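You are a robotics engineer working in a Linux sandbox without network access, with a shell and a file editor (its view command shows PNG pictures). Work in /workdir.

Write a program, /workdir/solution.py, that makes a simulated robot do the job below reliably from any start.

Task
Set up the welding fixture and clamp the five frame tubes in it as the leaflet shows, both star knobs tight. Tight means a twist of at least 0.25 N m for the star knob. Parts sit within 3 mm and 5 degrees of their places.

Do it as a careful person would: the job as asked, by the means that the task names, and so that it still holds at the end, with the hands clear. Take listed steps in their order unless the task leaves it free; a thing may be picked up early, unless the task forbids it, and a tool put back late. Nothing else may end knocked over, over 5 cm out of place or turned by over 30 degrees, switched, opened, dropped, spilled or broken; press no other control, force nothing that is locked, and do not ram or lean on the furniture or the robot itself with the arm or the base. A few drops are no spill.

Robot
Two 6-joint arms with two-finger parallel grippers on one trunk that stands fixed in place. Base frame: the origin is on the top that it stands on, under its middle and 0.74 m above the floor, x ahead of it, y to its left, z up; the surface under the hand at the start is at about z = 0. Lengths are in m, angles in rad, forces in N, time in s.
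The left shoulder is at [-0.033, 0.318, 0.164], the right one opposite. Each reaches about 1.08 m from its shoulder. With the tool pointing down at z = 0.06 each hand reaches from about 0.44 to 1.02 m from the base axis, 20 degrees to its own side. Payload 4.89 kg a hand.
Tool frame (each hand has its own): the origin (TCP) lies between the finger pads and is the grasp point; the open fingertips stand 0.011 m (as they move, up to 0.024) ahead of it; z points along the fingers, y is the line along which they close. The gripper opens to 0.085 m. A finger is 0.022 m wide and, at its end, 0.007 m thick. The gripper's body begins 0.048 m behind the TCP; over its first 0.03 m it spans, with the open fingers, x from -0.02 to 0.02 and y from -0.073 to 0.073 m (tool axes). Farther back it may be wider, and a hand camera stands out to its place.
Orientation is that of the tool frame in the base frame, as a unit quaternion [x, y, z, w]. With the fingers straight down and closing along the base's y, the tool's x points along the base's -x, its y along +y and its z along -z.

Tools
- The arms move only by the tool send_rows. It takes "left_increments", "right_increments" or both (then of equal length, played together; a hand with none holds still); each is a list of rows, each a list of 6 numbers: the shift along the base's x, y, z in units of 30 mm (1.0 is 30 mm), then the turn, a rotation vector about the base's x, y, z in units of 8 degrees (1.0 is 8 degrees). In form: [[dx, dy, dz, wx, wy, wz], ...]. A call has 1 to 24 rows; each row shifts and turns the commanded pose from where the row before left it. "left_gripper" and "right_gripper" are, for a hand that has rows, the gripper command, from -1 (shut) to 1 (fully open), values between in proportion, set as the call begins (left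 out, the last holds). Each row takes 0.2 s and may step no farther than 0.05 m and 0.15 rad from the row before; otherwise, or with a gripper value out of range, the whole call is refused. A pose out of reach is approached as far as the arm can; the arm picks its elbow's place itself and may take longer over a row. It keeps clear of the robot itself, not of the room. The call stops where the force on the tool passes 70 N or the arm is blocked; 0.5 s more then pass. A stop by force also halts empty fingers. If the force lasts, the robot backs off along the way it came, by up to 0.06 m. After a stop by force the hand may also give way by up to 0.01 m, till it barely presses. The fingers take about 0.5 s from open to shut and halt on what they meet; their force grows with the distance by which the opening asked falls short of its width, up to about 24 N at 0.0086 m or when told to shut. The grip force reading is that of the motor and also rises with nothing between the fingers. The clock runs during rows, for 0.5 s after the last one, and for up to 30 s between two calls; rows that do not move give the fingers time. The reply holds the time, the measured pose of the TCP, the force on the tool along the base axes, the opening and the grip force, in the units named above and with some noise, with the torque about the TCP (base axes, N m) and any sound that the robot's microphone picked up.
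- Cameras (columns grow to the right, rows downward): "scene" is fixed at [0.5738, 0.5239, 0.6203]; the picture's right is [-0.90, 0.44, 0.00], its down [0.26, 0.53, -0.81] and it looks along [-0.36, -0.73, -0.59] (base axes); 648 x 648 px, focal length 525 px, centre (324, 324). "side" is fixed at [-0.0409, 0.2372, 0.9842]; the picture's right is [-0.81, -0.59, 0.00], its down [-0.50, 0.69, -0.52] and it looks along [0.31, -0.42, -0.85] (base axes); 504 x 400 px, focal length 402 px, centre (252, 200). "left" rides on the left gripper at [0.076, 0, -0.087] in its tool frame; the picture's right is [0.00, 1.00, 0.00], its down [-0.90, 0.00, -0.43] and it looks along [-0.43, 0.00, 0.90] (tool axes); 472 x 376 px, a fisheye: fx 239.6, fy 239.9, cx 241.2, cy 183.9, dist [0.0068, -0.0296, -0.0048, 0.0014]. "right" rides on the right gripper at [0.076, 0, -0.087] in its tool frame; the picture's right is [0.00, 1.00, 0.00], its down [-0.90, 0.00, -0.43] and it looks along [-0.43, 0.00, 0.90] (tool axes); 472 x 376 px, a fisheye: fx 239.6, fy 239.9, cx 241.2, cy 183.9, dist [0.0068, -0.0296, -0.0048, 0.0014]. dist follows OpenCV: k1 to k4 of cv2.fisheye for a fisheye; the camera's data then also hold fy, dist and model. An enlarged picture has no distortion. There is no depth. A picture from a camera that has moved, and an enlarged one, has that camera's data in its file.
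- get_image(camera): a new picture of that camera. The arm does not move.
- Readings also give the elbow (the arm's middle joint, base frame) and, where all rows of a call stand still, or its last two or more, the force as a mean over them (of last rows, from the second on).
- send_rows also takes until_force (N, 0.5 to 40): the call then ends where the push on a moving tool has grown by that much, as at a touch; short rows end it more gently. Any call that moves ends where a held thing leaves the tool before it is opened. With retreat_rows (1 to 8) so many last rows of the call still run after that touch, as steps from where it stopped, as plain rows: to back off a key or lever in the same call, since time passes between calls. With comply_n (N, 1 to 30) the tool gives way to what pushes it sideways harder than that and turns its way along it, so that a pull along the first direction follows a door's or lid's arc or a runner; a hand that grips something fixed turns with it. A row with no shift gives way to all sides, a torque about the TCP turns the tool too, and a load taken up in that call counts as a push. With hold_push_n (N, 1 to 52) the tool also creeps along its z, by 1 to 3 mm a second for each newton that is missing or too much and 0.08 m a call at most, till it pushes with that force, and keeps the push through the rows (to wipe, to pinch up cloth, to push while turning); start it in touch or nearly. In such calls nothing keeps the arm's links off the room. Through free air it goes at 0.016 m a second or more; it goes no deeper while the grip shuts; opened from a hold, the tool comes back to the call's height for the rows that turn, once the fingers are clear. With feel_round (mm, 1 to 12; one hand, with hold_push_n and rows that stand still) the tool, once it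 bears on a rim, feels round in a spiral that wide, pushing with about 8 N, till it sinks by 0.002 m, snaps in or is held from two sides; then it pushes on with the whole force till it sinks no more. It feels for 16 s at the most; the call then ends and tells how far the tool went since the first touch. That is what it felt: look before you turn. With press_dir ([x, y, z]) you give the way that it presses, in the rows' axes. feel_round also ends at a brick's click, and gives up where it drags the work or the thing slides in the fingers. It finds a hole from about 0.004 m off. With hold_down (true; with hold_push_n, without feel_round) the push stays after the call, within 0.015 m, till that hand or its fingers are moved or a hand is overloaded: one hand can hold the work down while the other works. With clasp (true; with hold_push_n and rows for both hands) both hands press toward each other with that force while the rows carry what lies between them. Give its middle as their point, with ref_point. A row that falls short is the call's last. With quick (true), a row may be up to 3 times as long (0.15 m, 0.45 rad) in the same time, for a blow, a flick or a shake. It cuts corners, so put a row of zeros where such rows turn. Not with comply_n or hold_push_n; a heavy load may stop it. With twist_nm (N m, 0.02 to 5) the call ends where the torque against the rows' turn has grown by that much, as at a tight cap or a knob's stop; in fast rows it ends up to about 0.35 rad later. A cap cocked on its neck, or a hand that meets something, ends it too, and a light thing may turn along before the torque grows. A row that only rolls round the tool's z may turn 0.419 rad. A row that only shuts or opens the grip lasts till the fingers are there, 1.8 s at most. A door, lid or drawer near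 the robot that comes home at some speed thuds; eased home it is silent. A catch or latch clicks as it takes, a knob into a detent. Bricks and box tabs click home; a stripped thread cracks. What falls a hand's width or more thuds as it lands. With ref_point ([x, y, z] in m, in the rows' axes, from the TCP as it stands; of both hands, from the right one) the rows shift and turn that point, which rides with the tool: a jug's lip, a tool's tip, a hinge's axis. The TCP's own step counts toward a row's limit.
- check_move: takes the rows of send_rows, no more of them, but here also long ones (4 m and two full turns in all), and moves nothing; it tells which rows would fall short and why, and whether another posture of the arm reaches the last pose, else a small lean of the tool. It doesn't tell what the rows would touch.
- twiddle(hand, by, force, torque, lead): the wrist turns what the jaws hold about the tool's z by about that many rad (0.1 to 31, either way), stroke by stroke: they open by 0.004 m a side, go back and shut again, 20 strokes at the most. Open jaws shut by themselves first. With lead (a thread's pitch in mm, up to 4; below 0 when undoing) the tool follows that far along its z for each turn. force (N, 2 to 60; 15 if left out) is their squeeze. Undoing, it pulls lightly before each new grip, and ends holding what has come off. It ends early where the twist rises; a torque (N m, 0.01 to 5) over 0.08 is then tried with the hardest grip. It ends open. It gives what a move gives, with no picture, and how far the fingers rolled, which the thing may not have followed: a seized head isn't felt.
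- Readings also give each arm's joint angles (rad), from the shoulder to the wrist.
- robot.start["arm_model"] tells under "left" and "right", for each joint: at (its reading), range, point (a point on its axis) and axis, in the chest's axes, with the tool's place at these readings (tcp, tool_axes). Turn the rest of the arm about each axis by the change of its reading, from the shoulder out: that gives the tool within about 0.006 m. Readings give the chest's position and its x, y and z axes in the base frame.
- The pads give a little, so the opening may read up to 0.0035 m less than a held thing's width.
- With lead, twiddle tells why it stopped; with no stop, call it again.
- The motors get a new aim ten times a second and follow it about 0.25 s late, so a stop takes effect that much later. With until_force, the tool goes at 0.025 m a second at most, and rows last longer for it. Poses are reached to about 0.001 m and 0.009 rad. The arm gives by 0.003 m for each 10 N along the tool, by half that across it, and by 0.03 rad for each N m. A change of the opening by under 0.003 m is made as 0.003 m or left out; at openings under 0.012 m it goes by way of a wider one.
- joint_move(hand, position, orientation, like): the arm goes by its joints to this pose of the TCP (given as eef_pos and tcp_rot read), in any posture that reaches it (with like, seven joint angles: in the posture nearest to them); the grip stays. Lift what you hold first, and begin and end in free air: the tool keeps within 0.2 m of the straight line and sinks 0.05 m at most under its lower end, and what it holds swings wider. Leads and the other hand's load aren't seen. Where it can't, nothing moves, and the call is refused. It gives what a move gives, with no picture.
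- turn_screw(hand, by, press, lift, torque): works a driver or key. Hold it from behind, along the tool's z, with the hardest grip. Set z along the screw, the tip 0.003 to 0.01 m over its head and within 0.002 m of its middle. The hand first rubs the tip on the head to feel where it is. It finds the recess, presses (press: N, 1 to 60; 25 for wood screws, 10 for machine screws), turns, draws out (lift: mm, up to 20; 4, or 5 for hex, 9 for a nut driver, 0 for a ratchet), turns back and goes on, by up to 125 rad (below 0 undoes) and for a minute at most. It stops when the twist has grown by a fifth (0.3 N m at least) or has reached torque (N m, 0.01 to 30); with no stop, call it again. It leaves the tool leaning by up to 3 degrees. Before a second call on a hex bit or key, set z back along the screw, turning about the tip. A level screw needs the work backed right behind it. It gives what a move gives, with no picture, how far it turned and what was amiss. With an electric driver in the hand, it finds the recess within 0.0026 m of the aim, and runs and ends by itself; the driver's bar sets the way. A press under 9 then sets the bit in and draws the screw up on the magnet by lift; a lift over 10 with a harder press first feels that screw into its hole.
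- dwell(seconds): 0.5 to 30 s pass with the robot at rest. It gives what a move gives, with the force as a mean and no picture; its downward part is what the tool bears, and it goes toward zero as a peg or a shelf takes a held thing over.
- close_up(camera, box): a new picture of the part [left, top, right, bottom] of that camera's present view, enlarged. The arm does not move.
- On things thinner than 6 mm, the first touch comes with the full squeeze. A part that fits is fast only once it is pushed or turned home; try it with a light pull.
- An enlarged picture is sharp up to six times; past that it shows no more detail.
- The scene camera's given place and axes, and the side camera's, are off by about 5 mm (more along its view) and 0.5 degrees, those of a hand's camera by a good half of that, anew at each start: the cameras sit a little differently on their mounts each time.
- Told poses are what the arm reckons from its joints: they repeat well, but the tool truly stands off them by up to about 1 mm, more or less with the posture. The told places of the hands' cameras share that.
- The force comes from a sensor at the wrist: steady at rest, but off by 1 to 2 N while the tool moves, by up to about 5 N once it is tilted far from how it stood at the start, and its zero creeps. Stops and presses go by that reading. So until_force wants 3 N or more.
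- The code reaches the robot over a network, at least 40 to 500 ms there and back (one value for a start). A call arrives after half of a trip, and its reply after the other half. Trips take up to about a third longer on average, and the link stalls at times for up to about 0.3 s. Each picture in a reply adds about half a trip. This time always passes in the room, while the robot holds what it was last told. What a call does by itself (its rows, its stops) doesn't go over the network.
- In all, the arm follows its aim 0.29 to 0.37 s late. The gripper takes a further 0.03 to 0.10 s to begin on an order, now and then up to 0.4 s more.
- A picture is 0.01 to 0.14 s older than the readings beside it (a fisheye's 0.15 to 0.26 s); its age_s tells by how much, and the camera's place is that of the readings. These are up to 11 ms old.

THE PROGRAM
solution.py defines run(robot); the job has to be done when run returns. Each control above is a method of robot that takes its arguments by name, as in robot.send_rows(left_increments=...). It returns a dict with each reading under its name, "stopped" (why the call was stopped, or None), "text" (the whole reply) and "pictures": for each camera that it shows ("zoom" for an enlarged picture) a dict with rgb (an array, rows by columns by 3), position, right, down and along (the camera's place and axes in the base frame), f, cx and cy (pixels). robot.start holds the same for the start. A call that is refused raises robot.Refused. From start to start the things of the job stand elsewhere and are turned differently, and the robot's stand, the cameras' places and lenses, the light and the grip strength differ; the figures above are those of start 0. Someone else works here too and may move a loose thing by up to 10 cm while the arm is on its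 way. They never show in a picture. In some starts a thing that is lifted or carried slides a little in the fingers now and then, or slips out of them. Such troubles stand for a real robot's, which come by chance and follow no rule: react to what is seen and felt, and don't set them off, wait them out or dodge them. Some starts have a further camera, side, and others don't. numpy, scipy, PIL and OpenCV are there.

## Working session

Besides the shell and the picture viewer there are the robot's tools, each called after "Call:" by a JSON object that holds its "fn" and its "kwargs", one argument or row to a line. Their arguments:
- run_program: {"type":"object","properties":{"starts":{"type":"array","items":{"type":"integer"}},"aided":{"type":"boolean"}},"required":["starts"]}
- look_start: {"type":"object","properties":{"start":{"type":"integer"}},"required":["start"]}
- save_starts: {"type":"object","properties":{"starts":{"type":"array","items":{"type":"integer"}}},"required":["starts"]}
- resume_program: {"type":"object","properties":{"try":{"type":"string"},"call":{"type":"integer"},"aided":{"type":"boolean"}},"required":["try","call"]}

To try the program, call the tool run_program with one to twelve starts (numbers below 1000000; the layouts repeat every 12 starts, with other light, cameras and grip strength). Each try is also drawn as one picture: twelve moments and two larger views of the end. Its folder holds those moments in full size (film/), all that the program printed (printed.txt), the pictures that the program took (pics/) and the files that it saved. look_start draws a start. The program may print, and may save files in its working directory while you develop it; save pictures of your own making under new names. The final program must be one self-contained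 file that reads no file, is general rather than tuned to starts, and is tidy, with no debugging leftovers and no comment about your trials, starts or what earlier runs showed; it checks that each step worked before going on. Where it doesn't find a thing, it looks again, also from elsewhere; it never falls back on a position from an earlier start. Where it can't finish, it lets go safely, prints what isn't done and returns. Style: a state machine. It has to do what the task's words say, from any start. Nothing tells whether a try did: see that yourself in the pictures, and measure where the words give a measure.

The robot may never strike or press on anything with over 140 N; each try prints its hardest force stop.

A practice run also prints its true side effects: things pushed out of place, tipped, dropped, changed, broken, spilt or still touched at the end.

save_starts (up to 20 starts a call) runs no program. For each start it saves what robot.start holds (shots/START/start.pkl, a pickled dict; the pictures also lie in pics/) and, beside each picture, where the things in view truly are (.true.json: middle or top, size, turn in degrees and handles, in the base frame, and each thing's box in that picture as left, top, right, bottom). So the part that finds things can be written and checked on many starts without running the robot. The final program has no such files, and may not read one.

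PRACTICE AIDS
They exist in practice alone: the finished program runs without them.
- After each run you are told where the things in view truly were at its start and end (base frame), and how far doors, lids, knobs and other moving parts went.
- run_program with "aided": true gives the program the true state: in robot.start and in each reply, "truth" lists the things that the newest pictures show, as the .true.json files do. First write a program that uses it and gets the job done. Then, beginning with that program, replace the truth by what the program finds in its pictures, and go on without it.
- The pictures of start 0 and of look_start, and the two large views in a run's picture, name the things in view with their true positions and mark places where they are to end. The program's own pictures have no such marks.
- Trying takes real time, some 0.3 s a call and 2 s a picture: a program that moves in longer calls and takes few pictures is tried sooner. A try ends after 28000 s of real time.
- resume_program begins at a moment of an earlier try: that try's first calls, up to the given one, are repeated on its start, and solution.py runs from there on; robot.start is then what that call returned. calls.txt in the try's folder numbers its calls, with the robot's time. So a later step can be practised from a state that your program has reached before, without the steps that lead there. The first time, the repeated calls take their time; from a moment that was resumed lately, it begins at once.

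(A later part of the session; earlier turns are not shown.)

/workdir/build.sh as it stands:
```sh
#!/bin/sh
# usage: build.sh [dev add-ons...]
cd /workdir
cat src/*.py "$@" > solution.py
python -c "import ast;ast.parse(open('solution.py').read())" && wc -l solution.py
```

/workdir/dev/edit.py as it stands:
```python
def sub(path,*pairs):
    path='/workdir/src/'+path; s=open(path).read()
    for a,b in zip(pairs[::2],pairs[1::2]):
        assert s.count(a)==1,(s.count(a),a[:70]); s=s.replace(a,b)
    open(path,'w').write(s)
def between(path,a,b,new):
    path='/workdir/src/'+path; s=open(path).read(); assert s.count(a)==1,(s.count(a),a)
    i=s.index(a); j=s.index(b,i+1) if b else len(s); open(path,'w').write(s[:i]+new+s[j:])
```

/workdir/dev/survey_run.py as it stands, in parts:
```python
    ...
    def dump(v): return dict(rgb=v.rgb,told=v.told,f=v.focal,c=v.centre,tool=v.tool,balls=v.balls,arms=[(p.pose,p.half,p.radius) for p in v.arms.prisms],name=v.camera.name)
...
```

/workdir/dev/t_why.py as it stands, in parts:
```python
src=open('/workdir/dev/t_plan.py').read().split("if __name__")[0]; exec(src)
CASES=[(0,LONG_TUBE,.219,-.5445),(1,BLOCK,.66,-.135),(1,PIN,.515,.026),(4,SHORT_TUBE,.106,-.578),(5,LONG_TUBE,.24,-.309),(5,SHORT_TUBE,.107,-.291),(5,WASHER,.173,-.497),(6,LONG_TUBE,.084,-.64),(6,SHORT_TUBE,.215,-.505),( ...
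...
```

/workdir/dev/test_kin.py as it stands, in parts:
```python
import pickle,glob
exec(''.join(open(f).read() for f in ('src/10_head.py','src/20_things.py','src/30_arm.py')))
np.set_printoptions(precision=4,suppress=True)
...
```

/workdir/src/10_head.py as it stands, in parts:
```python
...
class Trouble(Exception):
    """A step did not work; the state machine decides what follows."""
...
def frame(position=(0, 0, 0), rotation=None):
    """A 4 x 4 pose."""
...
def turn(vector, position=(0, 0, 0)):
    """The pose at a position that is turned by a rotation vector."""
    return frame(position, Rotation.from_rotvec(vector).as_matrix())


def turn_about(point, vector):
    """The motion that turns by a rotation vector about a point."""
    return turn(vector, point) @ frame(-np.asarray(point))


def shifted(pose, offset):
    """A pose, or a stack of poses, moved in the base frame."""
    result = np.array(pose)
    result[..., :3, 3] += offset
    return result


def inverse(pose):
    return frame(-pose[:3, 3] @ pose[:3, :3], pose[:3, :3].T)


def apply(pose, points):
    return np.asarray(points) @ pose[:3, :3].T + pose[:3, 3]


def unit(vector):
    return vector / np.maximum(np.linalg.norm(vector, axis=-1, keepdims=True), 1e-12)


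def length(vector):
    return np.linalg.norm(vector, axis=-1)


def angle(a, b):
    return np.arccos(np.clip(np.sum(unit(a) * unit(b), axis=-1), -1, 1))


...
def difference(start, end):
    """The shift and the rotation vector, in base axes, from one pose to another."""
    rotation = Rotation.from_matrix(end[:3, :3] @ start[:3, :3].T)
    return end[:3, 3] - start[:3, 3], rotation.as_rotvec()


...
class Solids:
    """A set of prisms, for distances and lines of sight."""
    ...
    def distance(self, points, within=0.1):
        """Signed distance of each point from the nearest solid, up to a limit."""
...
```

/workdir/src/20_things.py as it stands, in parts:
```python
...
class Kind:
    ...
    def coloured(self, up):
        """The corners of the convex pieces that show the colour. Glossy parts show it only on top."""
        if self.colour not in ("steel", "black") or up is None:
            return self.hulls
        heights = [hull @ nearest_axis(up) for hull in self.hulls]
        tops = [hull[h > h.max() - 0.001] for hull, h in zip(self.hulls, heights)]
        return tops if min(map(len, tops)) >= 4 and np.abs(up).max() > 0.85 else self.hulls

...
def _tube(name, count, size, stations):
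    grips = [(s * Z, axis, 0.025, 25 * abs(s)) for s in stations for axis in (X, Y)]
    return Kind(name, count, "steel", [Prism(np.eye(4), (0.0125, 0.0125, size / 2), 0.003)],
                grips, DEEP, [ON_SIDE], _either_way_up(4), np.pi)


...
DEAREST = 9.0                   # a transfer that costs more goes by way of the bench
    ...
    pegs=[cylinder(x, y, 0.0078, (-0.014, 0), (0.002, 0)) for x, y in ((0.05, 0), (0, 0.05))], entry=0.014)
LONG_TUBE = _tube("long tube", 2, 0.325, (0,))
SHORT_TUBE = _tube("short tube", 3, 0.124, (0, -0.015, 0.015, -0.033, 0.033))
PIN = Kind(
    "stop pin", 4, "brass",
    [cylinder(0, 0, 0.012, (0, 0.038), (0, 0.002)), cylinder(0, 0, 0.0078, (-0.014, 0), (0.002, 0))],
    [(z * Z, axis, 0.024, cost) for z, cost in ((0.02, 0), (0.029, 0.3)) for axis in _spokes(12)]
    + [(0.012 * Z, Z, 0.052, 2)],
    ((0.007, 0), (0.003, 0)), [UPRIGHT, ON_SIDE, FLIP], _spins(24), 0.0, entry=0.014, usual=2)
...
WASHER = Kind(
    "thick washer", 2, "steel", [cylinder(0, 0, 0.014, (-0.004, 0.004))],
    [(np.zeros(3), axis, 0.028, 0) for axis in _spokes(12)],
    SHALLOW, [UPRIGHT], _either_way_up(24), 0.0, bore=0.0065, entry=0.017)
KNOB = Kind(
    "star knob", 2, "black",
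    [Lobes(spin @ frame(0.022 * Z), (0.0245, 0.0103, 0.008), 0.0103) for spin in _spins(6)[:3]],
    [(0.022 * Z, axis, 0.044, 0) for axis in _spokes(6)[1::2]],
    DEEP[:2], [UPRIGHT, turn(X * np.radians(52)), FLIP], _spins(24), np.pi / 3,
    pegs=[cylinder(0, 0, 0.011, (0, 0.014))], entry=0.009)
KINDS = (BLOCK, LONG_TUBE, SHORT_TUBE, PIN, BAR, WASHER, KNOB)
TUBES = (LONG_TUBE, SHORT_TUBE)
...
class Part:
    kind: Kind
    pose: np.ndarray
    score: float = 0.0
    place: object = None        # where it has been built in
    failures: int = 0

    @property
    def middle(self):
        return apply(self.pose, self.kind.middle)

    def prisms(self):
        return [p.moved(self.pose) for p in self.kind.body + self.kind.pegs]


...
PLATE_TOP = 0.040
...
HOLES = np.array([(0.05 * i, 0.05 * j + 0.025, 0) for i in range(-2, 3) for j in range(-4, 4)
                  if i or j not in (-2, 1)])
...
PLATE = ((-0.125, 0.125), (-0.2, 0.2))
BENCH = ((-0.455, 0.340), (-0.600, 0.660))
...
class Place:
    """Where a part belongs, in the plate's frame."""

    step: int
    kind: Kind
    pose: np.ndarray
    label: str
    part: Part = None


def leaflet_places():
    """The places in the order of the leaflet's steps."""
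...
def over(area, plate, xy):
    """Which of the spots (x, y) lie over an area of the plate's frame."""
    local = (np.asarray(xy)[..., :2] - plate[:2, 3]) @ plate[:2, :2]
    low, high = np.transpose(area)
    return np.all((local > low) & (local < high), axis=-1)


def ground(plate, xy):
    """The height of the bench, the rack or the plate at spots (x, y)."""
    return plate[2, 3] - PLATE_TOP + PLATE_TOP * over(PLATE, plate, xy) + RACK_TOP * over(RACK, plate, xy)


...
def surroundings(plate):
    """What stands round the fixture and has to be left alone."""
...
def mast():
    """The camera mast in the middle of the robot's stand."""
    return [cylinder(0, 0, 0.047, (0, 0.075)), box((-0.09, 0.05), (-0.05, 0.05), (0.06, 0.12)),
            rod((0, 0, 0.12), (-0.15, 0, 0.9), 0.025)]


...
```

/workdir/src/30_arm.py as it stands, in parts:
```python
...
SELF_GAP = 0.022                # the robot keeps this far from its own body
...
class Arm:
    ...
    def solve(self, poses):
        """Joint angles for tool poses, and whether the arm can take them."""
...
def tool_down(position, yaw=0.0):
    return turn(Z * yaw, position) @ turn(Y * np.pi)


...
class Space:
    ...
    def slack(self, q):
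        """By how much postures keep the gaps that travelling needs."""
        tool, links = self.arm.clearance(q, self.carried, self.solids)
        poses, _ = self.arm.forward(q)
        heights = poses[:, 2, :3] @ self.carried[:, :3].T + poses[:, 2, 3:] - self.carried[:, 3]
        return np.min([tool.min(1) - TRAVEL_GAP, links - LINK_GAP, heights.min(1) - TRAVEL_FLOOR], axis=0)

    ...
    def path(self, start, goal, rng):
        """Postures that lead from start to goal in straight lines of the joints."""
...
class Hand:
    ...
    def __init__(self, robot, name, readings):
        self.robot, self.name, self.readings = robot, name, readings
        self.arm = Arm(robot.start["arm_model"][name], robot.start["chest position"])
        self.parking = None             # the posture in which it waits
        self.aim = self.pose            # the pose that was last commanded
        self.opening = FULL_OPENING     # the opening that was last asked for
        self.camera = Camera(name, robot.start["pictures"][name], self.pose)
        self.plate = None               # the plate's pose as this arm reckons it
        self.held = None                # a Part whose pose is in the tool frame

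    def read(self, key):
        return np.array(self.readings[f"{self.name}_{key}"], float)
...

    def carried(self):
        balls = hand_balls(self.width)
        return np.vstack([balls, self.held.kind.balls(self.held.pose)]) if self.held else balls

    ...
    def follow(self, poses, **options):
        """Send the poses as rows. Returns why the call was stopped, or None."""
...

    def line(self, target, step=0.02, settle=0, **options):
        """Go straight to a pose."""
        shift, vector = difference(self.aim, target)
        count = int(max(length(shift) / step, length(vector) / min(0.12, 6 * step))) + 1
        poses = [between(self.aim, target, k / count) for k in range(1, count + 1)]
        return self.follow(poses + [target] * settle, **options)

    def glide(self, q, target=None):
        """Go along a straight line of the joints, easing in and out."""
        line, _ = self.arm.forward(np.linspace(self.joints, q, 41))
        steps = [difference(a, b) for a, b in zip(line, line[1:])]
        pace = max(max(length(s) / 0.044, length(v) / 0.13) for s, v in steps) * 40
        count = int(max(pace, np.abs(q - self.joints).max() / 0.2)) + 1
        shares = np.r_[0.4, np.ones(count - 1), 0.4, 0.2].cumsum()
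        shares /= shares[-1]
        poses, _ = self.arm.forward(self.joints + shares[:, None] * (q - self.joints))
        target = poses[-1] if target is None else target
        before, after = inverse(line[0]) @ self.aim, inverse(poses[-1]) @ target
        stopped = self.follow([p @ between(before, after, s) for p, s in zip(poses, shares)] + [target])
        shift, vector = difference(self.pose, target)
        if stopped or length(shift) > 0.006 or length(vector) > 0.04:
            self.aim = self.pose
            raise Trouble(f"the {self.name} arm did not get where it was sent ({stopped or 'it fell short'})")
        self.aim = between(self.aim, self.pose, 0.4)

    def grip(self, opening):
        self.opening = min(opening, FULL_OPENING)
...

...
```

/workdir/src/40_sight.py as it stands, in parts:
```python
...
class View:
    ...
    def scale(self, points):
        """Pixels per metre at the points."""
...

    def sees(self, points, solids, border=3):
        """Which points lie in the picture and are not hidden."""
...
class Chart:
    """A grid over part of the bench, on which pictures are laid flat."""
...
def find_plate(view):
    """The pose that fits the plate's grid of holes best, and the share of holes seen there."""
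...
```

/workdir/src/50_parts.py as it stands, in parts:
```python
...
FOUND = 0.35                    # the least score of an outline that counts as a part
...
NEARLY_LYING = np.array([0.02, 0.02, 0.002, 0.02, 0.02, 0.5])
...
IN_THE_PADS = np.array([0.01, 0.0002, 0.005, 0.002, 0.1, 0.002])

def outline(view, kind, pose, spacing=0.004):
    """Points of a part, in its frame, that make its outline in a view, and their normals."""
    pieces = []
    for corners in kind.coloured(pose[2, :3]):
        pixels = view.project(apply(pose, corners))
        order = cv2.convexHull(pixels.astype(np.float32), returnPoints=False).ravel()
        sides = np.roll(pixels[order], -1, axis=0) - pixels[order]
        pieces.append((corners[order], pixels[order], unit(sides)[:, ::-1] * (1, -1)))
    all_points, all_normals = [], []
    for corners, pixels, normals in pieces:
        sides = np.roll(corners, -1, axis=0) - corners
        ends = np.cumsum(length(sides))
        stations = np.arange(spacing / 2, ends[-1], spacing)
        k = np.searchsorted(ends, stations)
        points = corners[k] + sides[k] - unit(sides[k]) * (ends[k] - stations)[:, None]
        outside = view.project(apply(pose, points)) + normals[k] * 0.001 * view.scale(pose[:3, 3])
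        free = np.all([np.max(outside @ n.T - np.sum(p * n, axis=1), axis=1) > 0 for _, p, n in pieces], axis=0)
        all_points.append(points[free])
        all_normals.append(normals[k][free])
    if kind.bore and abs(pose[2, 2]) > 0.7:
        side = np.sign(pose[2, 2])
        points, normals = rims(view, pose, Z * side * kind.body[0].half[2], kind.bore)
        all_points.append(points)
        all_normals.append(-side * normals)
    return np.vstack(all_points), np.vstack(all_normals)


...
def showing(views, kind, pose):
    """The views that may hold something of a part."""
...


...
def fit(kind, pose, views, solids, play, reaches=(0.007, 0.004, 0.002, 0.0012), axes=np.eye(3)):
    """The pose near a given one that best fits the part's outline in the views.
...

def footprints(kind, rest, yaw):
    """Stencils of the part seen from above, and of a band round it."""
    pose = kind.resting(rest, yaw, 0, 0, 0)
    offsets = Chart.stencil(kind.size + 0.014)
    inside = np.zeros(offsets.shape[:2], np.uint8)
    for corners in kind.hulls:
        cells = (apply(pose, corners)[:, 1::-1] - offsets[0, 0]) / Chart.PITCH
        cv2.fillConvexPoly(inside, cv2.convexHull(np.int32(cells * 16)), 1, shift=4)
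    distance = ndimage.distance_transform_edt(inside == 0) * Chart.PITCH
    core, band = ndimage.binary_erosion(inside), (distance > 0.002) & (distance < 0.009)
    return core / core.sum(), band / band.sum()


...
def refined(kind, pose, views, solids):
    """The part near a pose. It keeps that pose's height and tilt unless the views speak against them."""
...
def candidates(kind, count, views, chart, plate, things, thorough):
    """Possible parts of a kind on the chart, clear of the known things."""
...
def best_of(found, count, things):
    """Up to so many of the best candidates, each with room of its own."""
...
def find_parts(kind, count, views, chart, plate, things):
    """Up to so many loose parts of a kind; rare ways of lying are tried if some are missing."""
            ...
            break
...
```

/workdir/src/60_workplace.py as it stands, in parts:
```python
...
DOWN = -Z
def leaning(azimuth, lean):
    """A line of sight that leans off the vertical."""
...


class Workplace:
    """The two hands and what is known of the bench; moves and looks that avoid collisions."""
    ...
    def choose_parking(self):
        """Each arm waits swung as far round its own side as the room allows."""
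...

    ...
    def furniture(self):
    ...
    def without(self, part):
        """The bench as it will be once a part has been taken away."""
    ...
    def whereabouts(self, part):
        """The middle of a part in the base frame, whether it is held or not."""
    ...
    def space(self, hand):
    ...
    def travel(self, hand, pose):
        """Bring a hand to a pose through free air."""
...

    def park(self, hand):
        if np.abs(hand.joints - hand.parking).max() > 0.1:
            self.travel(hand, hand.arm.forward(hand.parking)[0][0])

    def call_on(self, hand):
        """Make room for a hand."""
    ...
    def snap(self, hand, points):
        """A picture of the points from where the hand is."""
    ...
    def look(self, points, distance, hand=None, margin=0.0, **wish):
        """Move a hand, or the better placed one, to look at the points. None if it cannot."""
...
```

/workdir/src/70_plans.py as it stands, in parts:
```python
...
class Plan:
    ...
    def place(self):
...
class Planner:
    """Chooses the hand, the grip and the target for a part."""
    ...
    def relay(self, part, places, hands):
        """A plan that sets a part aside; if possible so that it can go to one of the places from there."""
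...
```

```bash
cd /workdir && python - <<'E'
import sys; sys.path.insert(0,'dev')
from edit import *
sub('20_things.py','grips = [(s * Z, axis, 0.025, 25 * abs(s)) for s in stations','grips = [(s * Z, axis, 0.025, 220 * size * abs(s)) for s in stations',
'_tube("long tube", 2, 0.325, (0,))','_tube("long tube", 2, 0.325, (0, -0.02, 0.02, -0.04, 0.04))',
'''    label: str
    part: Part = None
''','''    label: str
    part: Part = None
    done: bool = False
''')
between('30_arm.py','    def line(self','    def glide(','''    def line(self, target, step=0.02, **options):
        """Go straight to a pose. Returns why the move was stopped, or None."""
        start = self.aim
        shift, vector = difference(start, target)
        count = int(max(length(shift) / step, length(vector) / min(0.12, 6 * step))) + 1
        stopped = self.follow([between(start, target, k / count) for k in range(1, count + 1)], **options)
        if stopped and length(shift) > 0.002:
            self.aim = between(start, target, (self.pose[:3, 3] - start[:3, 3]) @ shift / (shift @ shift))
        return stopped

    def lower(self, pose, force, step=0.005):
        """Bring the held part to a pose, up to a touch. Returns whether it touched."""
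        stopped = self.line(pose @ inverse(self.held.pose), step, until_force=force)
        self.check_hold()
        return bool(stopped)

    def holds(self):
        return self.held is not None and abs(self.width - self.held_width) < 0.006

    def check_hold(self):
        if not self.holds():
            raise Trouble(f"the {self.held.kind.name} is not in the fingers")

''')
sub('30_arm.py','''        self.held = None                # a Part whose pose is in the tool frame
''','''        self.held = None                # a Part whose pose is in the tool frame
        self.held_width = 0.0
''','''    def carried(self):''','''    @property
    def load(self):
        """The pose of the held part."""
        return self.pose @ self.held.pose

    def carried(self):''')
sub('50_parts.py','''def outline(view, kind, pose, spacing=0.004):
    """Points of a part, in its frame, that make its outline in a view, and their normals."""
    pieces = []
    for corners in kind.coloured(pose[2, :3]):''','''def outline(view, kind, pose):
    """Points of a part, in its frame, that make its outline in a view, and their normals."""
    pieces, spacing = [], np.clip(8 / view.scale(pose[:3, 3]), 0.002, 0.004)
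    for corners in kind.coloured(pose[2, :3]):''')
sub('20_things.py','not in ("steel", "black") or up is None:','not in ("steel", "black"):')
E
cat > src/80_seating.py <<'E'
# ------------------------------------------------------------------ seating a part by touch

SEATED = 0.0035                 # a part that stops this close above its place is in
TIGHT = 0.25                    # N m
TIGHTEN_TO = 0.45


def height_over(hand, target):
    """How far the middle of the held part is above that of its target."""
    middle = hand.held.kind.middle
    return apply(hand.load, middle)[2] - apply(target, middle)[2]


def come_down(hand, pose):
    """Line the held part up over a pose and lower it there, where nothing should be in its way."""
    over_it = shifted(pose, Z * max(height_over(hand, pose), 0))
    if hand.lower(over_it, 10) or hand.lower(pose, 8):
        raise Trouble(f"the {hand.held.kind.name} met something {1000 * height_over(hand, pose):.0f} mm too early")


def check_depth(hand, target):
    if height_over(hand, target) > SEATED:
        raise Trouble(f"the {hand.held.kind.name} stopped {1000 * height_over(hand, target):.0f} mm above its place")


def set_down(hand, target):
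    """Stand the held part on the bench."""
    come_down(hand, shifted(target, Z * 0.02))
    hand.lower(shifted(target, -Z * 0.008), 3.5, step=0.0015)


def push_home(hand, target):
    """Bring pegs into their holes, or a bore down its stud."""
    come_down(hand, shifted(target, Z * (hand.held.kind.entry + 0.013)))
    hand.lower(shifted(target, -Z * 0.003), 8, step=0.002)
    if height_over(hand, target) > SEATED:
        hand.follow([hand.aim] * 4, hold_push_n=14, feel_round=4, press_dir=[0, 0, -1])
        hand.check_hold()
    check_depth(hand, target)


def lay_tube(hand, target, outward, way):
    """Lay a tube between its stops, which leave it hardly any play.

    One end goes down first and feels for its stop, then the other end follows,
    and last the tube is pushed outward against the corner blocks.
    """
    half = hand.held.kind.body[0].half[2]
    along = way * target[:3, 2]
    inside = shifted(target, -0.003 * outward)
    raised = shifted(inside, Z * 0.013)
    pivot = raised[:3, 3] + along * half - Z * 0.003
    tilted = turn_about(pivot, np.cross(Z, along) * 0.01 / half) @ raised
    come_down(hand, shifted(tilted, -along * (0.003 + 0.03 * half)))
    for force in (4, 8):
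        if not hand.lower(shifted(tilted, along * 0.02), force, step=0.001):
            raise Trouble("the tube's end did not find its stop")
        found = along * ((hand.load[:3, 3] - tilted[:3, 3]) @ along)
        if found @ along > -0.0015:
            break
    hand.lower(shifted(raised, found), 10, step=0.002)
    hand.lower(shifted(inside, found + Z * 0.002), 10, step=0.002)
    check_depth(hand, shifted(target, Z * 0.002))
    if outward.any():
        if not hand.lower(shifted(target, found + Z * 0.002 + 0.005 * outward), 6, step=0.001):
            raise Trouble("the tube's side did not find the corner blocks")
    hand.lower(shifted(hand.aim @ hand.held.pose, -Z * 0.005), 8, step=0.001)
    check_depth(hand, target)


def start_thread(hand, target):
    """Set a knob on its stud and turn it on until a light pull shows that it has caught."""
    on_top = shifted(target, Z * KNOB.entry)
    come_down(hand, shifted(on_top, Z * 0.005))
    if not hand.lower(shifted(on_top, -Z * 0.004), 4, step=0.001):
        raise Trouble("the knob did not find its stud")
    poses = np.array([turn_about(target[:3, 3], -Z * 0.14 * k) @ hand.aim for k in range(1, 41)])
    q, allowed = hand.arm.solve(poses)
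    allowed &= np.r_[True, np.abs(np.diff(q[:, 5])) < 1]
    poses = poses[:np.argmin(np.r_[allowed, False])]
    for part in (poses[:20], poses[20:]):
        if len(part):
            hand.follow(shifted(part, Z * (hand.aim[2, 3] - part[0, 2, 3])), hold_push_n=5, press_dir=[0, 0, -1])
    hand.check_hold()
    if not hand.lower(shifted(hand.load, Z * 0.004), 4, step=0.001):
        raise Trouble("the knob's thread did not catch")


E
cat > src/90_job.py <<'E'
# ------------------------------------------------------------------ the job

MOST_TROUBLES = 40
MOST_SURVEYS = 4
CALIBRATION_VIEWS = ((-0.03, -0.13, DOWN, 0.0), (0.05, -0.13, leaning(1.57, 0.3), 1.57), (0, 0, leaning(0, 0.5), 0.0),
                     (0.05, 0.13, DOWN, -1.57), (-0.03, 0.13, leaning(-1.57, 0.3), -2.8))


def patch(x, y, z, radius):
    """Points spread over a level square."""
    span = np.linspace(-radius, radius, 5)
    return np.array([(x + a, y + b, z) for a in span for b in span])


def outer_points(kind, pose):
    """The points of a part that a look from above should see."""
    points = apply(pose, kind.skin)
    return points[points[:, 2] > np.median(points[:, 2]) - 0.001]


def misplacement(kind, pose, place):
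    """How far and by what angle a part is off a place."""
    shift = length(apply(pose, kind.middle) - apply(place, kind.middle))
    if kind in (PIN, WASHER, KNOB):
        lean = angle(pose[:3, 2], place[:3, 2])
        return shift, min(lean, np.pi - lean) if kind is WASHER else lean
    return shift, min(length(difference(pose, place @ like)[1]) for like in kind.alike)


class Job:
    """A state machine: each state is a method that acts, checks, and returns the next state."""

    def __init__(self, robot):
        self.robot, self.work = robot, Workplace(robot)
        self.planner = Planner(self.work)
        self.places = leaflet_places()
        self.plan = None                # the transfer under way
        self.views = []                 # close views of its part
        self.seen = None                # that part's pose as the hand last saw it
        self.lost = None                # (kind, spot) of a part that is not where it was
        self.troubles = self.surveys = self.attempts = 0

    def run(self):
        state = self.find_fixture
        while state:
            state = self.step(state)

    def step(self, state):
        try:
            return state()
        except (Trouble, self.robot.Refused) as trouble:
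            print(f"{state.__name__}: {trouble}")
            self.troubles += 1
            if state == self.finish:
                return self.report
            return self.recover if self.troubles < MOST_TROUBLES else self.finish

    # ---- getting to know the bench

    def find_fixture(self):
        work = self.work
        for height, hand in itertools.product((0.42, 0.52), work.hands):
            for y in np.array([-0.45, -0.2, 0.05, -0.7]) * hand.arm.mirror[1]:
                work.call_on(hand)
                work.travel(hand, tool_down((0.38, y, height)))
                plate, share = find_plate(work.snap(hand, patch(0.42, y, 0, 0.3)))
                if share > 0.8:
                    work.plate = plate
                    work.choose_parking()
                    return self.calibrate
        print("The fixture plate was not found.")
        return self.finish

    def calibrate(self):
        """Each hand measures the plate and its own camera's mount."""
        work = self.work
        for hand in [hand for hand in work.hands if hand.plate is None]:
            views = [work.look(apply(work.plate, HOLES[length(HOLES - (x, y, 0)) < 0.11] + 0.002 * Z), 0.22, hand,
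                               margin=0.02, sight=sight, yaw=yaw) for x, y, sight, yaw in CALIBRATION_VIEWS]
            views = [view for view in views if view]
            if len(views) > 1:
                plate, misfit = calibrate(hand.camera, views, work.plate, Solids(work.furniture()))
                if misfit > 0.0005:
                    raise Trouble("the plate's holes do not fit the pictures")
                hand.plate = plate
                work.plate = turn(Z * difference(np.eye(4), plate)[1][2], (*plate[:2, 3], PLATE_TOP))
        ready = [hand for hand in work.hands if hand.plate is not None]
        if not ready:
            raise Trouble("no hand can get a good look at the plate")
        for hand in work.hands:
            if hand.plate is None:
                hand.plate, hand.camera.grey = work.plate, ready[0].camera.grey
        return self.survey

    def survey(self):
        """Look the whole bench over, each time from another side, for the parts that are not known."""
        work, views = self.work, []
        sight = leaning(2.1 * self.surveys, 0.35) if self.surveys else DOWN
        self.surveys += 1
        standing = Solids(surroundings(work.plate) + mast())
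        for row, y in enumerate(np.linspace(0.5, -0.5, 6)):
            for x in (-0.28, -0.05, 0.2)[::1 if row % 2 else -1]:
                points = apply(work.plate, patch(x, y, -0.02, 0.11))
                points = points[standing.distance(points) > 0]
                if len(points) > 3:
                    points[:, 2] = ground(work.plate, points) + 0.02
                    views.append(work.look(points, 0.36, margin=0.08, sight=sight))
        views = [view for view in views if view]
        corners = apply(work.plate, [(x, y, 0) for x in BENCH[0] for y in BENCH[1]])
        self.take_stock(views, Chart(corners.min(0)[:2], corners.max(0)[:2], work.plate), KINDS)
        return self.choose

    def take_stock(self, views, chart, kinds):
        """Forget loose parts that are gone from their spots, and find those that are missing."""
        work = self.work
        for part in [part for part in work.parts if part.place is None]:
            near, solids = showing(views, part.kind, part.pose), Solids(work.things(but=part))
            in_sight = any(view.sees(outer_points(part.kind, part.pose), solids).all() for view in near)
            if in_sight and refined(part.kind, part.pose, near, solids).score < FOUND:
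                work.parts.remove(part)
        for kind in kinds:
            missing = kind.count - sum(part.kind is kind for part in work.parts)
            if missing:
                work.parts += find_parts(kind, missing, views, chart, work.plate, work.things())

    def search(self):
        """Look round the spot where a part went missing."""
        work, (kind, spot) = self.work, self.lost
        points = patch(spot[0], spot[1], 0, 0.09)
        points[:, 2] = ground(work.plate, points) + 0.03
        views = [work.look(points, 0.3 + kind.size / 2, margin=0.08 + kind.size / 2, sight=sight)
                 for sight in (DOWN, leaning(1.2, 0.4), leaning(-1.2, 0.4))]
        reach = 0.22 + kind.size
        self.take_stock([view for view in views if view], Chart(spot[:2] - reach, spot[:2] + reach, work.plate), KINDS)
        found = sum(part.kind is kind for part in work.parts) == kind.count
        return self.choose if found or self.surveys >= MOST_SURVEYS else self.survey

    # ---- one transfer

    def open_places(self):
        """The places that the leaflet's present step still has to fill."""
        waiting = [place for place in self.places if not place.done]
        return [place for place in waiting if place.step == waiting[0].step]

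    def wanted(self, part):
        return [place for place in self.open_places() if place.kind is part.kind and place.part is None]

    def choose(self):
        """Decide what comes next. Whatever lies astray on the plate is cleared first."""
        work, places = self.work, self.open_places()
        self.plan, self.attempts = None, 0
        if not places:
            return self.finish
        if any(place.part for place in places):
            return self.tighten
        loose = [part for part in work.parts if part.place is None]
        astray = [part for part in loose if over(PLATE, work.plate, part.middle)]
        parts = astray[:1] or [part for part in loose if part.kind is places[0].kind]
        self.plan = parts and self.planner.best(parts, self.wanted(parts[0]), work.hands)
        if self.plan:
            return self.inspect
        if self.surveys < MOST_SURVEYS:
            return self.survey
        print(f"No {places[0].kind.name} was found within reach.")
        return self.finish

    def inspect(self):
        """Look at the part closely, for it may have been moved, and plan anew with what is seen."""
        work, hand, part = self.work, self.plan.hand, self.plan.part
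        kind, pick = part.kind, self.plan.pick.pose
        with work.without(part):
            things = work.things()
        view = work.look(outer_points(kind, part.pose), 0.2 + kind.size, hand, margin=0.08,
                         sight=leaning(np.arctan2(pick[1, 1], pick[0, 1]), 0.3), yaw=np.arctan2(-pick[1, 0], -pick[0, 0]))
        if view is None:
            raise Trouble(f"the {hand.name} hand cannot get a look at the {kind.name}")
        options = [refined(kind, part.pose, [view], Solids(things))]
        if options[0].score < 0.6:
            options[0].score += 0.1
            reach = 0.13 + kind.size
            chart = Chart(part.middle[:2] - reach, part.middle[:2] + reach, work.plate)
            options += candidates(kind, 1, [view], chart, work.plate, things, False)
        found = best_of(options, 1, work.furniture())
        if not found:
            work.parts.remove(part)
            self.plan, self.lost = None, (kind, part.middle)
            return self.search
        moved = misplacement(kind, found[0].pose, part.pose)[0] > 0.01
        part.pose, self.views = found[0].pose, [view]
        plan = self.planner.plan(hand, part, [self.plan.goal])
        if moved or plan is None or plan.cost > self.plan.cost + 3:
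            part.failures += 1
            if part.failures > 8:
                raise Trouble(f"the {kind.name} cannot be pinned down")
            return self.choose
        self.plan = plan
        return self.approach

    def approach(self):
        """Hover over the part and measure it once more from there."""
        work, plan = self.work, self.plan
        hand, part, kind = plan.hand, plan.part, plan.part.kind
        hand.grip(plan.pick.opening)
        work.travel(hand, plan.pick.hover)
        points = outer_points(kind, part.pose)
        points = points[length(points - plan.pick.pose[:3, 3]) < 0.09]
        view = work.snap(hand, np.vstack([points + 0.02 * way for way in (X, Y, -X, -Y)]))
        solids = Solids(work.things(but=part))
        self.seen = fit(kind, part.pose, self.views + [view], solids, NEARLY_LYING, reaches=(0.004, 0.002, 0.001))
        if score(kind, self.seen, [view], solids) < FOUND - 0.1:
            part.failures += 1
            if part.failures % 3 == 0:
                raise Trouble(f"the {kind.name} does not show where it should be")
            return self.inspect
        return self.grasp

    def grasp(self):
        work, plan = self.work, self.plan
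        hand, part = plan.hand, plan.part
        target = self.seen @ plan.grip
        above_it = shifted(target, 0.028 * unit(Z - target[2, 1] * target[:3, 1]))
        hand.line(shifted(above_it, Z * (plan.pick.lift - 0.028)))
        if hand.line(above_it, until_force=6) or hand.line(target, step=0.003, until_force=5):
            short = hand.pose[2, 3] - target[2, 3]
            if short > 0.003:
                raise Trouble(f"the fingers met something {1000 * short:.0f} mm above the {part.kind.name}")
            hand.line(shifted(hand.aim, Z * 0.0012))
        hand.grip(0)
        if abs(hand.width - plan.width) > 0.005:
            raise Trouble(f"the fingers shut to {1000 * hand.width:.0f} mm on the {part.kind.name}")
        work.parts.remove(part)
        part.pose = frame(Z * (target[2, 3] - hand.pose[2, 3])) @ self.seen
        part.pose, hand.held, hand.held_width = inverse(plan.grip), part, hand.width
        if hand.lower(shifted(hand.aim @ part.pose, Z * plan.pick.lift), 25, step=0.01):
            raise Trouble(f"the {part.kind.name} is stuck")
        return self.carry

    def carry(self):
        self.work.travel(self.plan.hand, self.plan.drop.hover)
        self.plan.hand.check_hold()
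        return self.gauge

    def gauge(self):
        """Measure how the part sits in the fingers, where it may have slid."""
        work, plan = self.work, self.plan
        hand, part, kind = plan.hand, plan.part, plan.part.kind
        points = apply(hand.load, kind.skin)
        points = points[length(points - hand.pose[:3, 3]) < 0.1]
        view = work.snap(hand, np.vstack([points + 0.012 * way for way in (X, Y, -X, -Y)]))
        hand.check_hold()
        held = fit_held(kind, hand.load, view)
        if held.score > FOUND - 0.1:
            part.pose = inverse(view.tool) @ held.pose
        tool = work.plate @ plan.target @ inverse(part.pose)
        slid = length(difference(tool, plan.drop.pose)[0]) > 0.003 or angle(tool[:3, 2], plan.drop.pose[:3, 2]) > 0.06
        if slid:
            self.plan = self.planner.plan(hand, part, [plan.goal], DEAREST if plan.place else np.inf)
            if self.plan is None:
                self.plan = plan
                return self.put_aside
            return self.carry
        return self.seat

    def put_aside(self):
        """Put the held part on the bench to take it afresh."""
        hand, part = self.plan.hand, self.plan.part
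        plan = self.planner.relay(part, self.wanted(part), [hand])
        if plan is None:
            raise Trouble(f"there is no spot to put the {part.kind.name} down")
        self.plan, self.attempts = plan, 0
        return self.carry

    def seat(self):
        plan = self.plan
        hand, kind = plan.hand, plan.part.kind
        target = hand.plate @ plan.target
        self.attempts += 1
        if plan.place is None:
            set_down(hand, target)
        elif kind in TUBES:
            outward = hand.plate[:3, :3] @ np.sign(plan.target[:3, 3] * (1, 1, 0))
            leans = np.sign(hand.pose[:3, 2] @ target[:3, 2] + 1e-9)
            lay_tube(hand, target, outward, leans * (-1) ** (self.attempts - 1))
        elif kind is KNOB:
            start_thread(hand, target)
        else:
            push_home(hand, target)
        return self.release

    def release(self):
        work, plan = self.work, self.plan
        hand, part = plan.hand, plan.part
        hand.grip(plan.drop.opening)
        hand.held, part.pose = None, work.plate @ plan.target
        work.parts.append(part)
        if plan.place:
            part.place, plan.place.part = plan.place, part
        if plan.place and part.kind is KNOB:
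            return self.tighten
        if hand.line(shifted(hand.aim, Z * plan.drop.lift), until_force=15):
            raise Trouble("the hand caught on something as it rose")
        return self.verify if plan.place else self.choose

    def verify(self):
        """See that the part is in its place."""
        work, plan = self.work, self.plan
        hand, part, kind = plan.hand, plan.part, plan.part.kind
        view = work.look(outer_points(kind, part.pose), 0.17 + kind.size, hand, margin=0.03)
        solids = Solids(work.things(but=part))
        seen = refined(kind, hand.plate @ plan.target, [view], solids)
        shift, turned = misplacement(kind, seen.pose, hand.plate @ plan.target)
        if seen.score < FOUND - 0.1 or shift > 0.0025 or turned > 0.07:
            print(f"{plan.place.label}: not in its place")
            work.parts.remove(part)
            plan.place.part, self.plan, self.lost = None, None, (kind, part.middle)
            return self.search
        plan.place.done = True
        return self.choose

    def tighten(self):
        return self.finish

    # ---- when something goes wrong, and at the end

    def recover(self):
        """Get clear, find out what is in the hand, and take the job up again."""
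        work, plan = self.work, self.plan
        for hand in work.hands:
            hand.follow([hand.aim] * 2)
            hand.aim = hand.pose
            if hand.held and not hand.holds():
                self.lost = hand.held.kind, work.whereabouts(hand.held)
                hand.held = self.plan = None
            if not hand.held and hand.opening == 0:
                hand.grip(hand.width + 0.012)
            work.rise(hand)
        if work.plate is None:
            return self.find_fixture
        if any(hand.plate is None for hand in work.hands):
            return self.calibrate
        if plan and self.plan is None:
            return self.search
        if plan and plan.hand.held:
            self.attempts += not self.attempts
            return self.carry if self.attempts < 3 else self.put_aside
        if plan and plan.part.place is None:
            plan.part.failures += 1
            self.planner.spurned.append((plan.hand, plan.pick.pose))
        return self.choose

    def finish(self):
        for hand in self.work.hands:
            self.work.rise(hand)
            self.work.park(hand)
        return self.report

    def report(self):
        undone = [place.label for place in self.places if not place.done]
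        print("Not done: " + "; ".join(undone) if undone else "The fixture is set up and both knobs are tight.")


def run(robot):
    Job(robot).run()
E
python - <<'E'
import sys; sys.path.insert(0,'/workdir/dev')
from edit import *
sub('90_job.py','''        part.pose = frame(Z * (target[2, 3] - hand.pose[2, 3])) @ self.seen
        part.pose, hand.held, hand.held_width = inverse(plan.grip), part, hand.width
''','''        part.pose = inverse(shifted(target, Z * (hand.pose[2, 3] - target[2, 3]))) @ self.seen
        hand.held, hand.held_width = part, hand.width
''')
sub('60_workplace.py','''    def park(self, hand):''','''    def rise(self, hand):
        """Lift a hand straight up until it is free to travel."""
        poses = np.array([shifted(hand.aim, Z * lift) for lift in np.arange(0, 0.13, 0.01)])
        q, allowed = hand.arm.solve(poses)
        count = np.argmin(np.r_[allowed, False])
        if count:
            best = np.argmax(np.minimum(self.space(hand).slack(q[:count]), 0))
            if best:
                hand.line(poses[best], step=0.005, until_force=25)

    def park(self, hand):''')
sub('50_parts.py','''def footprints(''','''def fit_held(kind, pose, view):
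    """The part in the fingers, which may have slid and turned between the pads."""
    tool, nothing, best = view.tool, Solids([]), None
    for aside, pitch in itertools.product((0, -0.01, 0.01), (0, -0.25, 0.25)):
        start = shifted(turn_about(tool[:3, 3] + 0.012 * tool[:3, 2], pitch * tool[:3, 1]) @ pose, aside * tool[:3, 0])
        found = fit(kind, start, [view], nothing, IN_THE_PADS, (0.005, 0.003, 0.0015, 0.0007), tool[:3, :3])
        part = Part(kind, found, score(kind, found, [view], nothing))
        if best is None or part.score > best.score + 0.08:
            best = part
        if best.score > 0.7:
            break
    return best


def footprints(''')
E
cat > dev/trace.py <<'E'


# ---- development only: tracing and checkpoints
import pickle,time,os
np.set_printoptions(precision=4,suppress=True,linewidth=200)
_log=open('trace.txt','w'); _J=None; _calls=[0]; _truth=[]; _fits=[]; RESUME=None
def L(*a): print(*a,file=_log,flush=True)
class _Robot:
    def __init__(s,r): s.r=r; s.start=r.start; s.Refused=r.Refused
    def __getattr__(s,n):
        def f(**k):
            rep=getattr(s.r,n)(**k); _calls[0]+=1
            if 'truth' in rep and rep['truth']: _truth[:]=rep['truth']
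            opts={a:b for a,b in k.items() if 'increments' not in a and a not in('box',)}
            if n in('twiddle',) or rep.get('stopped') or 'hold_push_n' in k or 'until_force' in k or 'twist_nm' in k or any('gripper' in a for a in k):
                h='left' if any(a.startswith('left') for a in k) or k.get('hand')=='left' else 'right'
                extra=[l for l in rep['text'].split('\n') if not l.startswith(('left_','right_','chest','clock','truth'))]
                L('     ',_calls[0],n,opts,np.array(rep[h+'_eef_pos']),'F',np.round(rep[h+'_force'],1),'T',np.round(rep[h+'_torque'],2),'w',rep[h+'_width'],' '.join(extra).replace('the force on the tool changed by as much as was asked; the commanded pose now lies on the row\'s line, as far along as the tool got','TOUCH')[:500])
            return rep
        return f
def _dump(v): return dict(rgb=v.rgb,told=v.told,f=v.focal,c=v.centre,tool=v.tool,balls=v.balls,arms=[(p.pose,p.half,p.radius) for p in v.arms.prisms],name=v.camera.name,error=v.camera.error,grey=v.camera.grey)
_views=[]; _snap=Workplace.snap
def _snap2(s,hand,points):
    v=_snap(s,hand,points); v.n=len(_views); _views.append(v); os.makedirs('views',exist_ok=True)
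    d=_dump(v); d.update(state=_state[0],parts=[(p.kind.name,p.pose,p.place is not None) for p in s.parts],plate=s.plate,hplate=hand.plate,held=hand.held and (hand.held.kind.name,hand.held.pose),target=_J.plan and (_J.plan.part.kind.name,_J.plan.target,_J.plan.part.pose))
    pickle.dump(d,open(f'views/{v.n}.pkl','wb')); return v
Workplace.snap=_snap2
def _terr(kind,pose):
    c=apply(pose,(kind.corners.min(0)+kind.corners.max(0))/2)
    T=[t for t in _truth if t['name']==kind.name and length(c-t['centre'])<0.03]
    return '' if not T else f"truth_err {np.round((c-T[0]['centre'])*1000,1)} tilt {T[0]['tilt']}"
_fh=fit_held
def fit_held(kind,pose,view):
    p=_fh(kind,pose,view); s,r=difference(pose,p.pose); A=view.tool[:3,:3]
    s=(apply(p.pose,kind.middle)-apply(pose,kind.middle))@A
    L(f'   held v{view.n} score {p.score:.2f} shift {np.round(s*1000,1)} turn {np.round(np.degrees(r@A),1)}',_terr(kind,p.pose)); _fits.append((view.n,kind.name,p.pose)); return p
_sc=score
def score(kind,pose,views,solids):
    v=_sc(kind,pose,views,solids)
    if _state[0] in('inspect','approach','verify','tighten','audit') and len(views)==1:
        L(f'   {_state[0]} v{views[0].n} {kind.name} score {v:.2f} at {apply(pose,kind.middle)}',_terr(kind,pose)); _fits.append((views[0].n,kind.name,pose))
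    return v
_state=['']; _step=Job.step
def _save(j):
    w=j.work
    return dict(calls=_calls[0],plate=w.plate,hands=[(h.aim,h.opening,h.plate,h.camera.error,h.camera.grey,h.camera.mount,h.camera.focal,h.camera.centre,h.camera.size) for h in w.hands],
      parts=[(p.kind.name,p.pose,p.place and j.places.index(p.place)) for p in w.parts],done=[p.done for p in j.places],start={k:v for k,v in j.robot.start.items()})
_checks={}
def _step2(j,state):
    _state[0]=state.__name__; t=time.time()
    if state.__name__=='choose':
        c=_save(j); _checks[_calls[0]]=c
        if len(_checks)>1: c.pop('start')
        pickle.dump(_checks,open('checks.pkl','wb'))
    L(state.__name__,'call',_calls[0],'clock',j.work.readings['clock'])
    nxt=_step(j,state)
    if state.__name__ in('choose','inspect','put_aside') and j.plan:
        p=j.plan; L(f"   plan {p.hand.name} {p.part.kind.name} {np.round(p.part.middle,3)} -> {p.place.label if p.place else np.round(p.target[:3,3],2)} cost {p.cost:.1f} tilt {np.degrees(angle(p.pick.pose[:3,2],-Z)):.0f}/{np.degrees(angle(p.drop.pose[:3,2],-Z)):.0f}")
    if state.__name__ in('survey','search'): L('   known',[(p.kind.name[-4:],round(p.score,2)) for p in j.work.parts if p.place is None])
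    if nxt and nxt.__name__=='recover': L('   TROUBLE')
    pickle.dump(_fits,open('fits.pkl','wb'))
    return nxt
Job.step=_step2
_print=print
def print(*a,**k):
    _print(*a,**k)
    if 'file' not in k: _print('   >>',*a,file=_log,flush=True)
def run(robot):
    global _J
    r=_Robot(robot); t0=time.time()
    if RESUME:
        C=pickle.load(open(f'/workdir/runs/{RESUME[0]}/checks.pkl','rb')); c=C[RESUME[1]]; now=robot.start
        r.start={**C[min(C)]['start'],**{k:v for k,v in now.items() if k not in('pictures','arm_model')}}; _calls[0]=RESUME[1]
    j=_J=Job(r); w=j.work
    if not RESUME: j.run()
    else:
        w.plate=c['plate']; w.choose_parking(); j.surveys=1
        for h,d in zip(w.hands,c['hands']): h.aim,h.opening,h.plate,h.camera.error,h.camera.grey,h.camera.mount,h.camera.focal,h.camera.centre,h.camera.size=d
        for n,pose,pl in c['parts']:
            p=Part({k.name:k for k in KINDS}[n],pose,0.8); w.parts.append(p)
            if pl is not None: p.place=j.places[pl]; p.place.part=p
        for p,d in zip(j.places,c['done']): p.done=d
        state=j.choose
        while state: state=j.step(state)
    print(f'real {time.time()-t0:.0f}s troubles {j.troubles}')
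E
echo 'MOST_TROUBLES=6' > dev/opt.py; ./build.sh dev/trace.py dev/opt.py
```

```text
2082 solution.py
```

Call:
{"fn": "run_program", "kwargs": {
  "starts": [3],
  "aided": true
}}

```text
start 3: the program ran to its end; ended at 745 s after 334 calls; force stops 0; side effects: fx rail0 is still touched; picture: runs/013_start3/film.png
truly, at the start (base frame, m): corner block middle [0.377, 0.345, 0.022], turned -90.0 degrees; corner block middle [0.377, 0.24, 0.022], turned -90.0 degrees; corner block middle [0.558, 0.35, 0.02], turned 103.0 degrees; corner block middle [0.482, 0.24, 0.022], turned -90.0 degrees; stop pin middle [0.159, 0.115, 0.026], turned -102.0 degrees; stop pin middle [0.101, 0.195, 0.026], turned -49.0 degrees; stop pin middle [0.14, 0.252, 0.026], turned 74.0 degrees; stop pin middle [0.371, 0.421, 0.026], turned -128.0 degrees; long tube middle [0.226, 0.13, 0.013], turned -93.0 degrees; long tube middle [0.231, -0.214, 0.013], turned -96.0 degrees; short tube middle [0.211, -0.46, 0.013], turned -116.0 degrees; short tube middle [0.404, -0.349, 0.013], turned -98.0 degrees; short tube middle [0.406, -0.551, 0.013], turned 8.0 degrees; clamp bar middle [0.466, -0.398, 0.005], turned -90.0 degrees; thick washer middle [0.106, -0.148, 0.004], turned -152.0 degrees; clamp bar middle [0.583, -0.398, 0.005], turned -74.0 degrees
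truly, at the end (base frame, m): corner block middle [0.48, -0.19, 0.044], turned -90.0 degrees; corner block middle [0.48, 0.11, 0.044], turned 0.0 degrees; corner block middle [0.33, -0.19, 0.044], turned -180.0 degrees; corner block middle [0.33, 0.11, 0.044], turned 90.0 degrees; stop pin middle [0.159, 0.115, 0.026], turned -102.0 degrees; stop pin middle [0.101, 0.195, 0.026], turned -49.0 degrees; stop pin middle [0.14, 0.252, 0.026], turned 74.0 degrees; stop pin middle [0.371, 0.421, 0.026], turned -128.0 degrees; long tube middle [-0.218, -0.795, 0.377], turned 37.0 degrees; long tube middle [0.481, -0.039, 0.053], turned -90.0 degrees; short tube middle [0.211, -0.46, 0.013], turned -116.0 degrees; short tube middle [0.404, -0.349, 0.013], turned -98.0 degrees; short tube middle [0.406, -0.551, 0.013], turned 8.0 degrees; clamp bar middle [0.466, -0.398, 0.005], turned -90.0 degrees; thick washer middle [0.106, -0.148, 0.004], turned -152.0 degrees; clamp bar middle [0.583, -0.398, 0.005], turned -74.0 degrees
seat: the long tube stopped 4 mm above its place
seat: the long tube stopped 4 mm above its place
seat: the long tube stopped 4 mm above its place
put_aside: there is no spot to put the long tube down
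put_aside: there is no spot to put the long tube down
put_aside: there is no spot to put the long tube down
Not done: step 3, long tube 2 of 2; step 4, short tube 1 of 2; step 4, short tube 2 of 2; step 5, stop pin 1 of 4; step 5, stop pin 2 of 4; step 5, stop pin 3 of 4; step 5, stop pin 4 of 4; step 6, short tube 1 of 1; step 7, clamp bar 1 of 2; step 7, clamp bar 2 of 2; step 8, thick washer 1 of 2; step 8, thick washer 2 of 2; step 9, star knob 1 of 2; step 9, star knob 2 of 2
real 569s troubles 6
```

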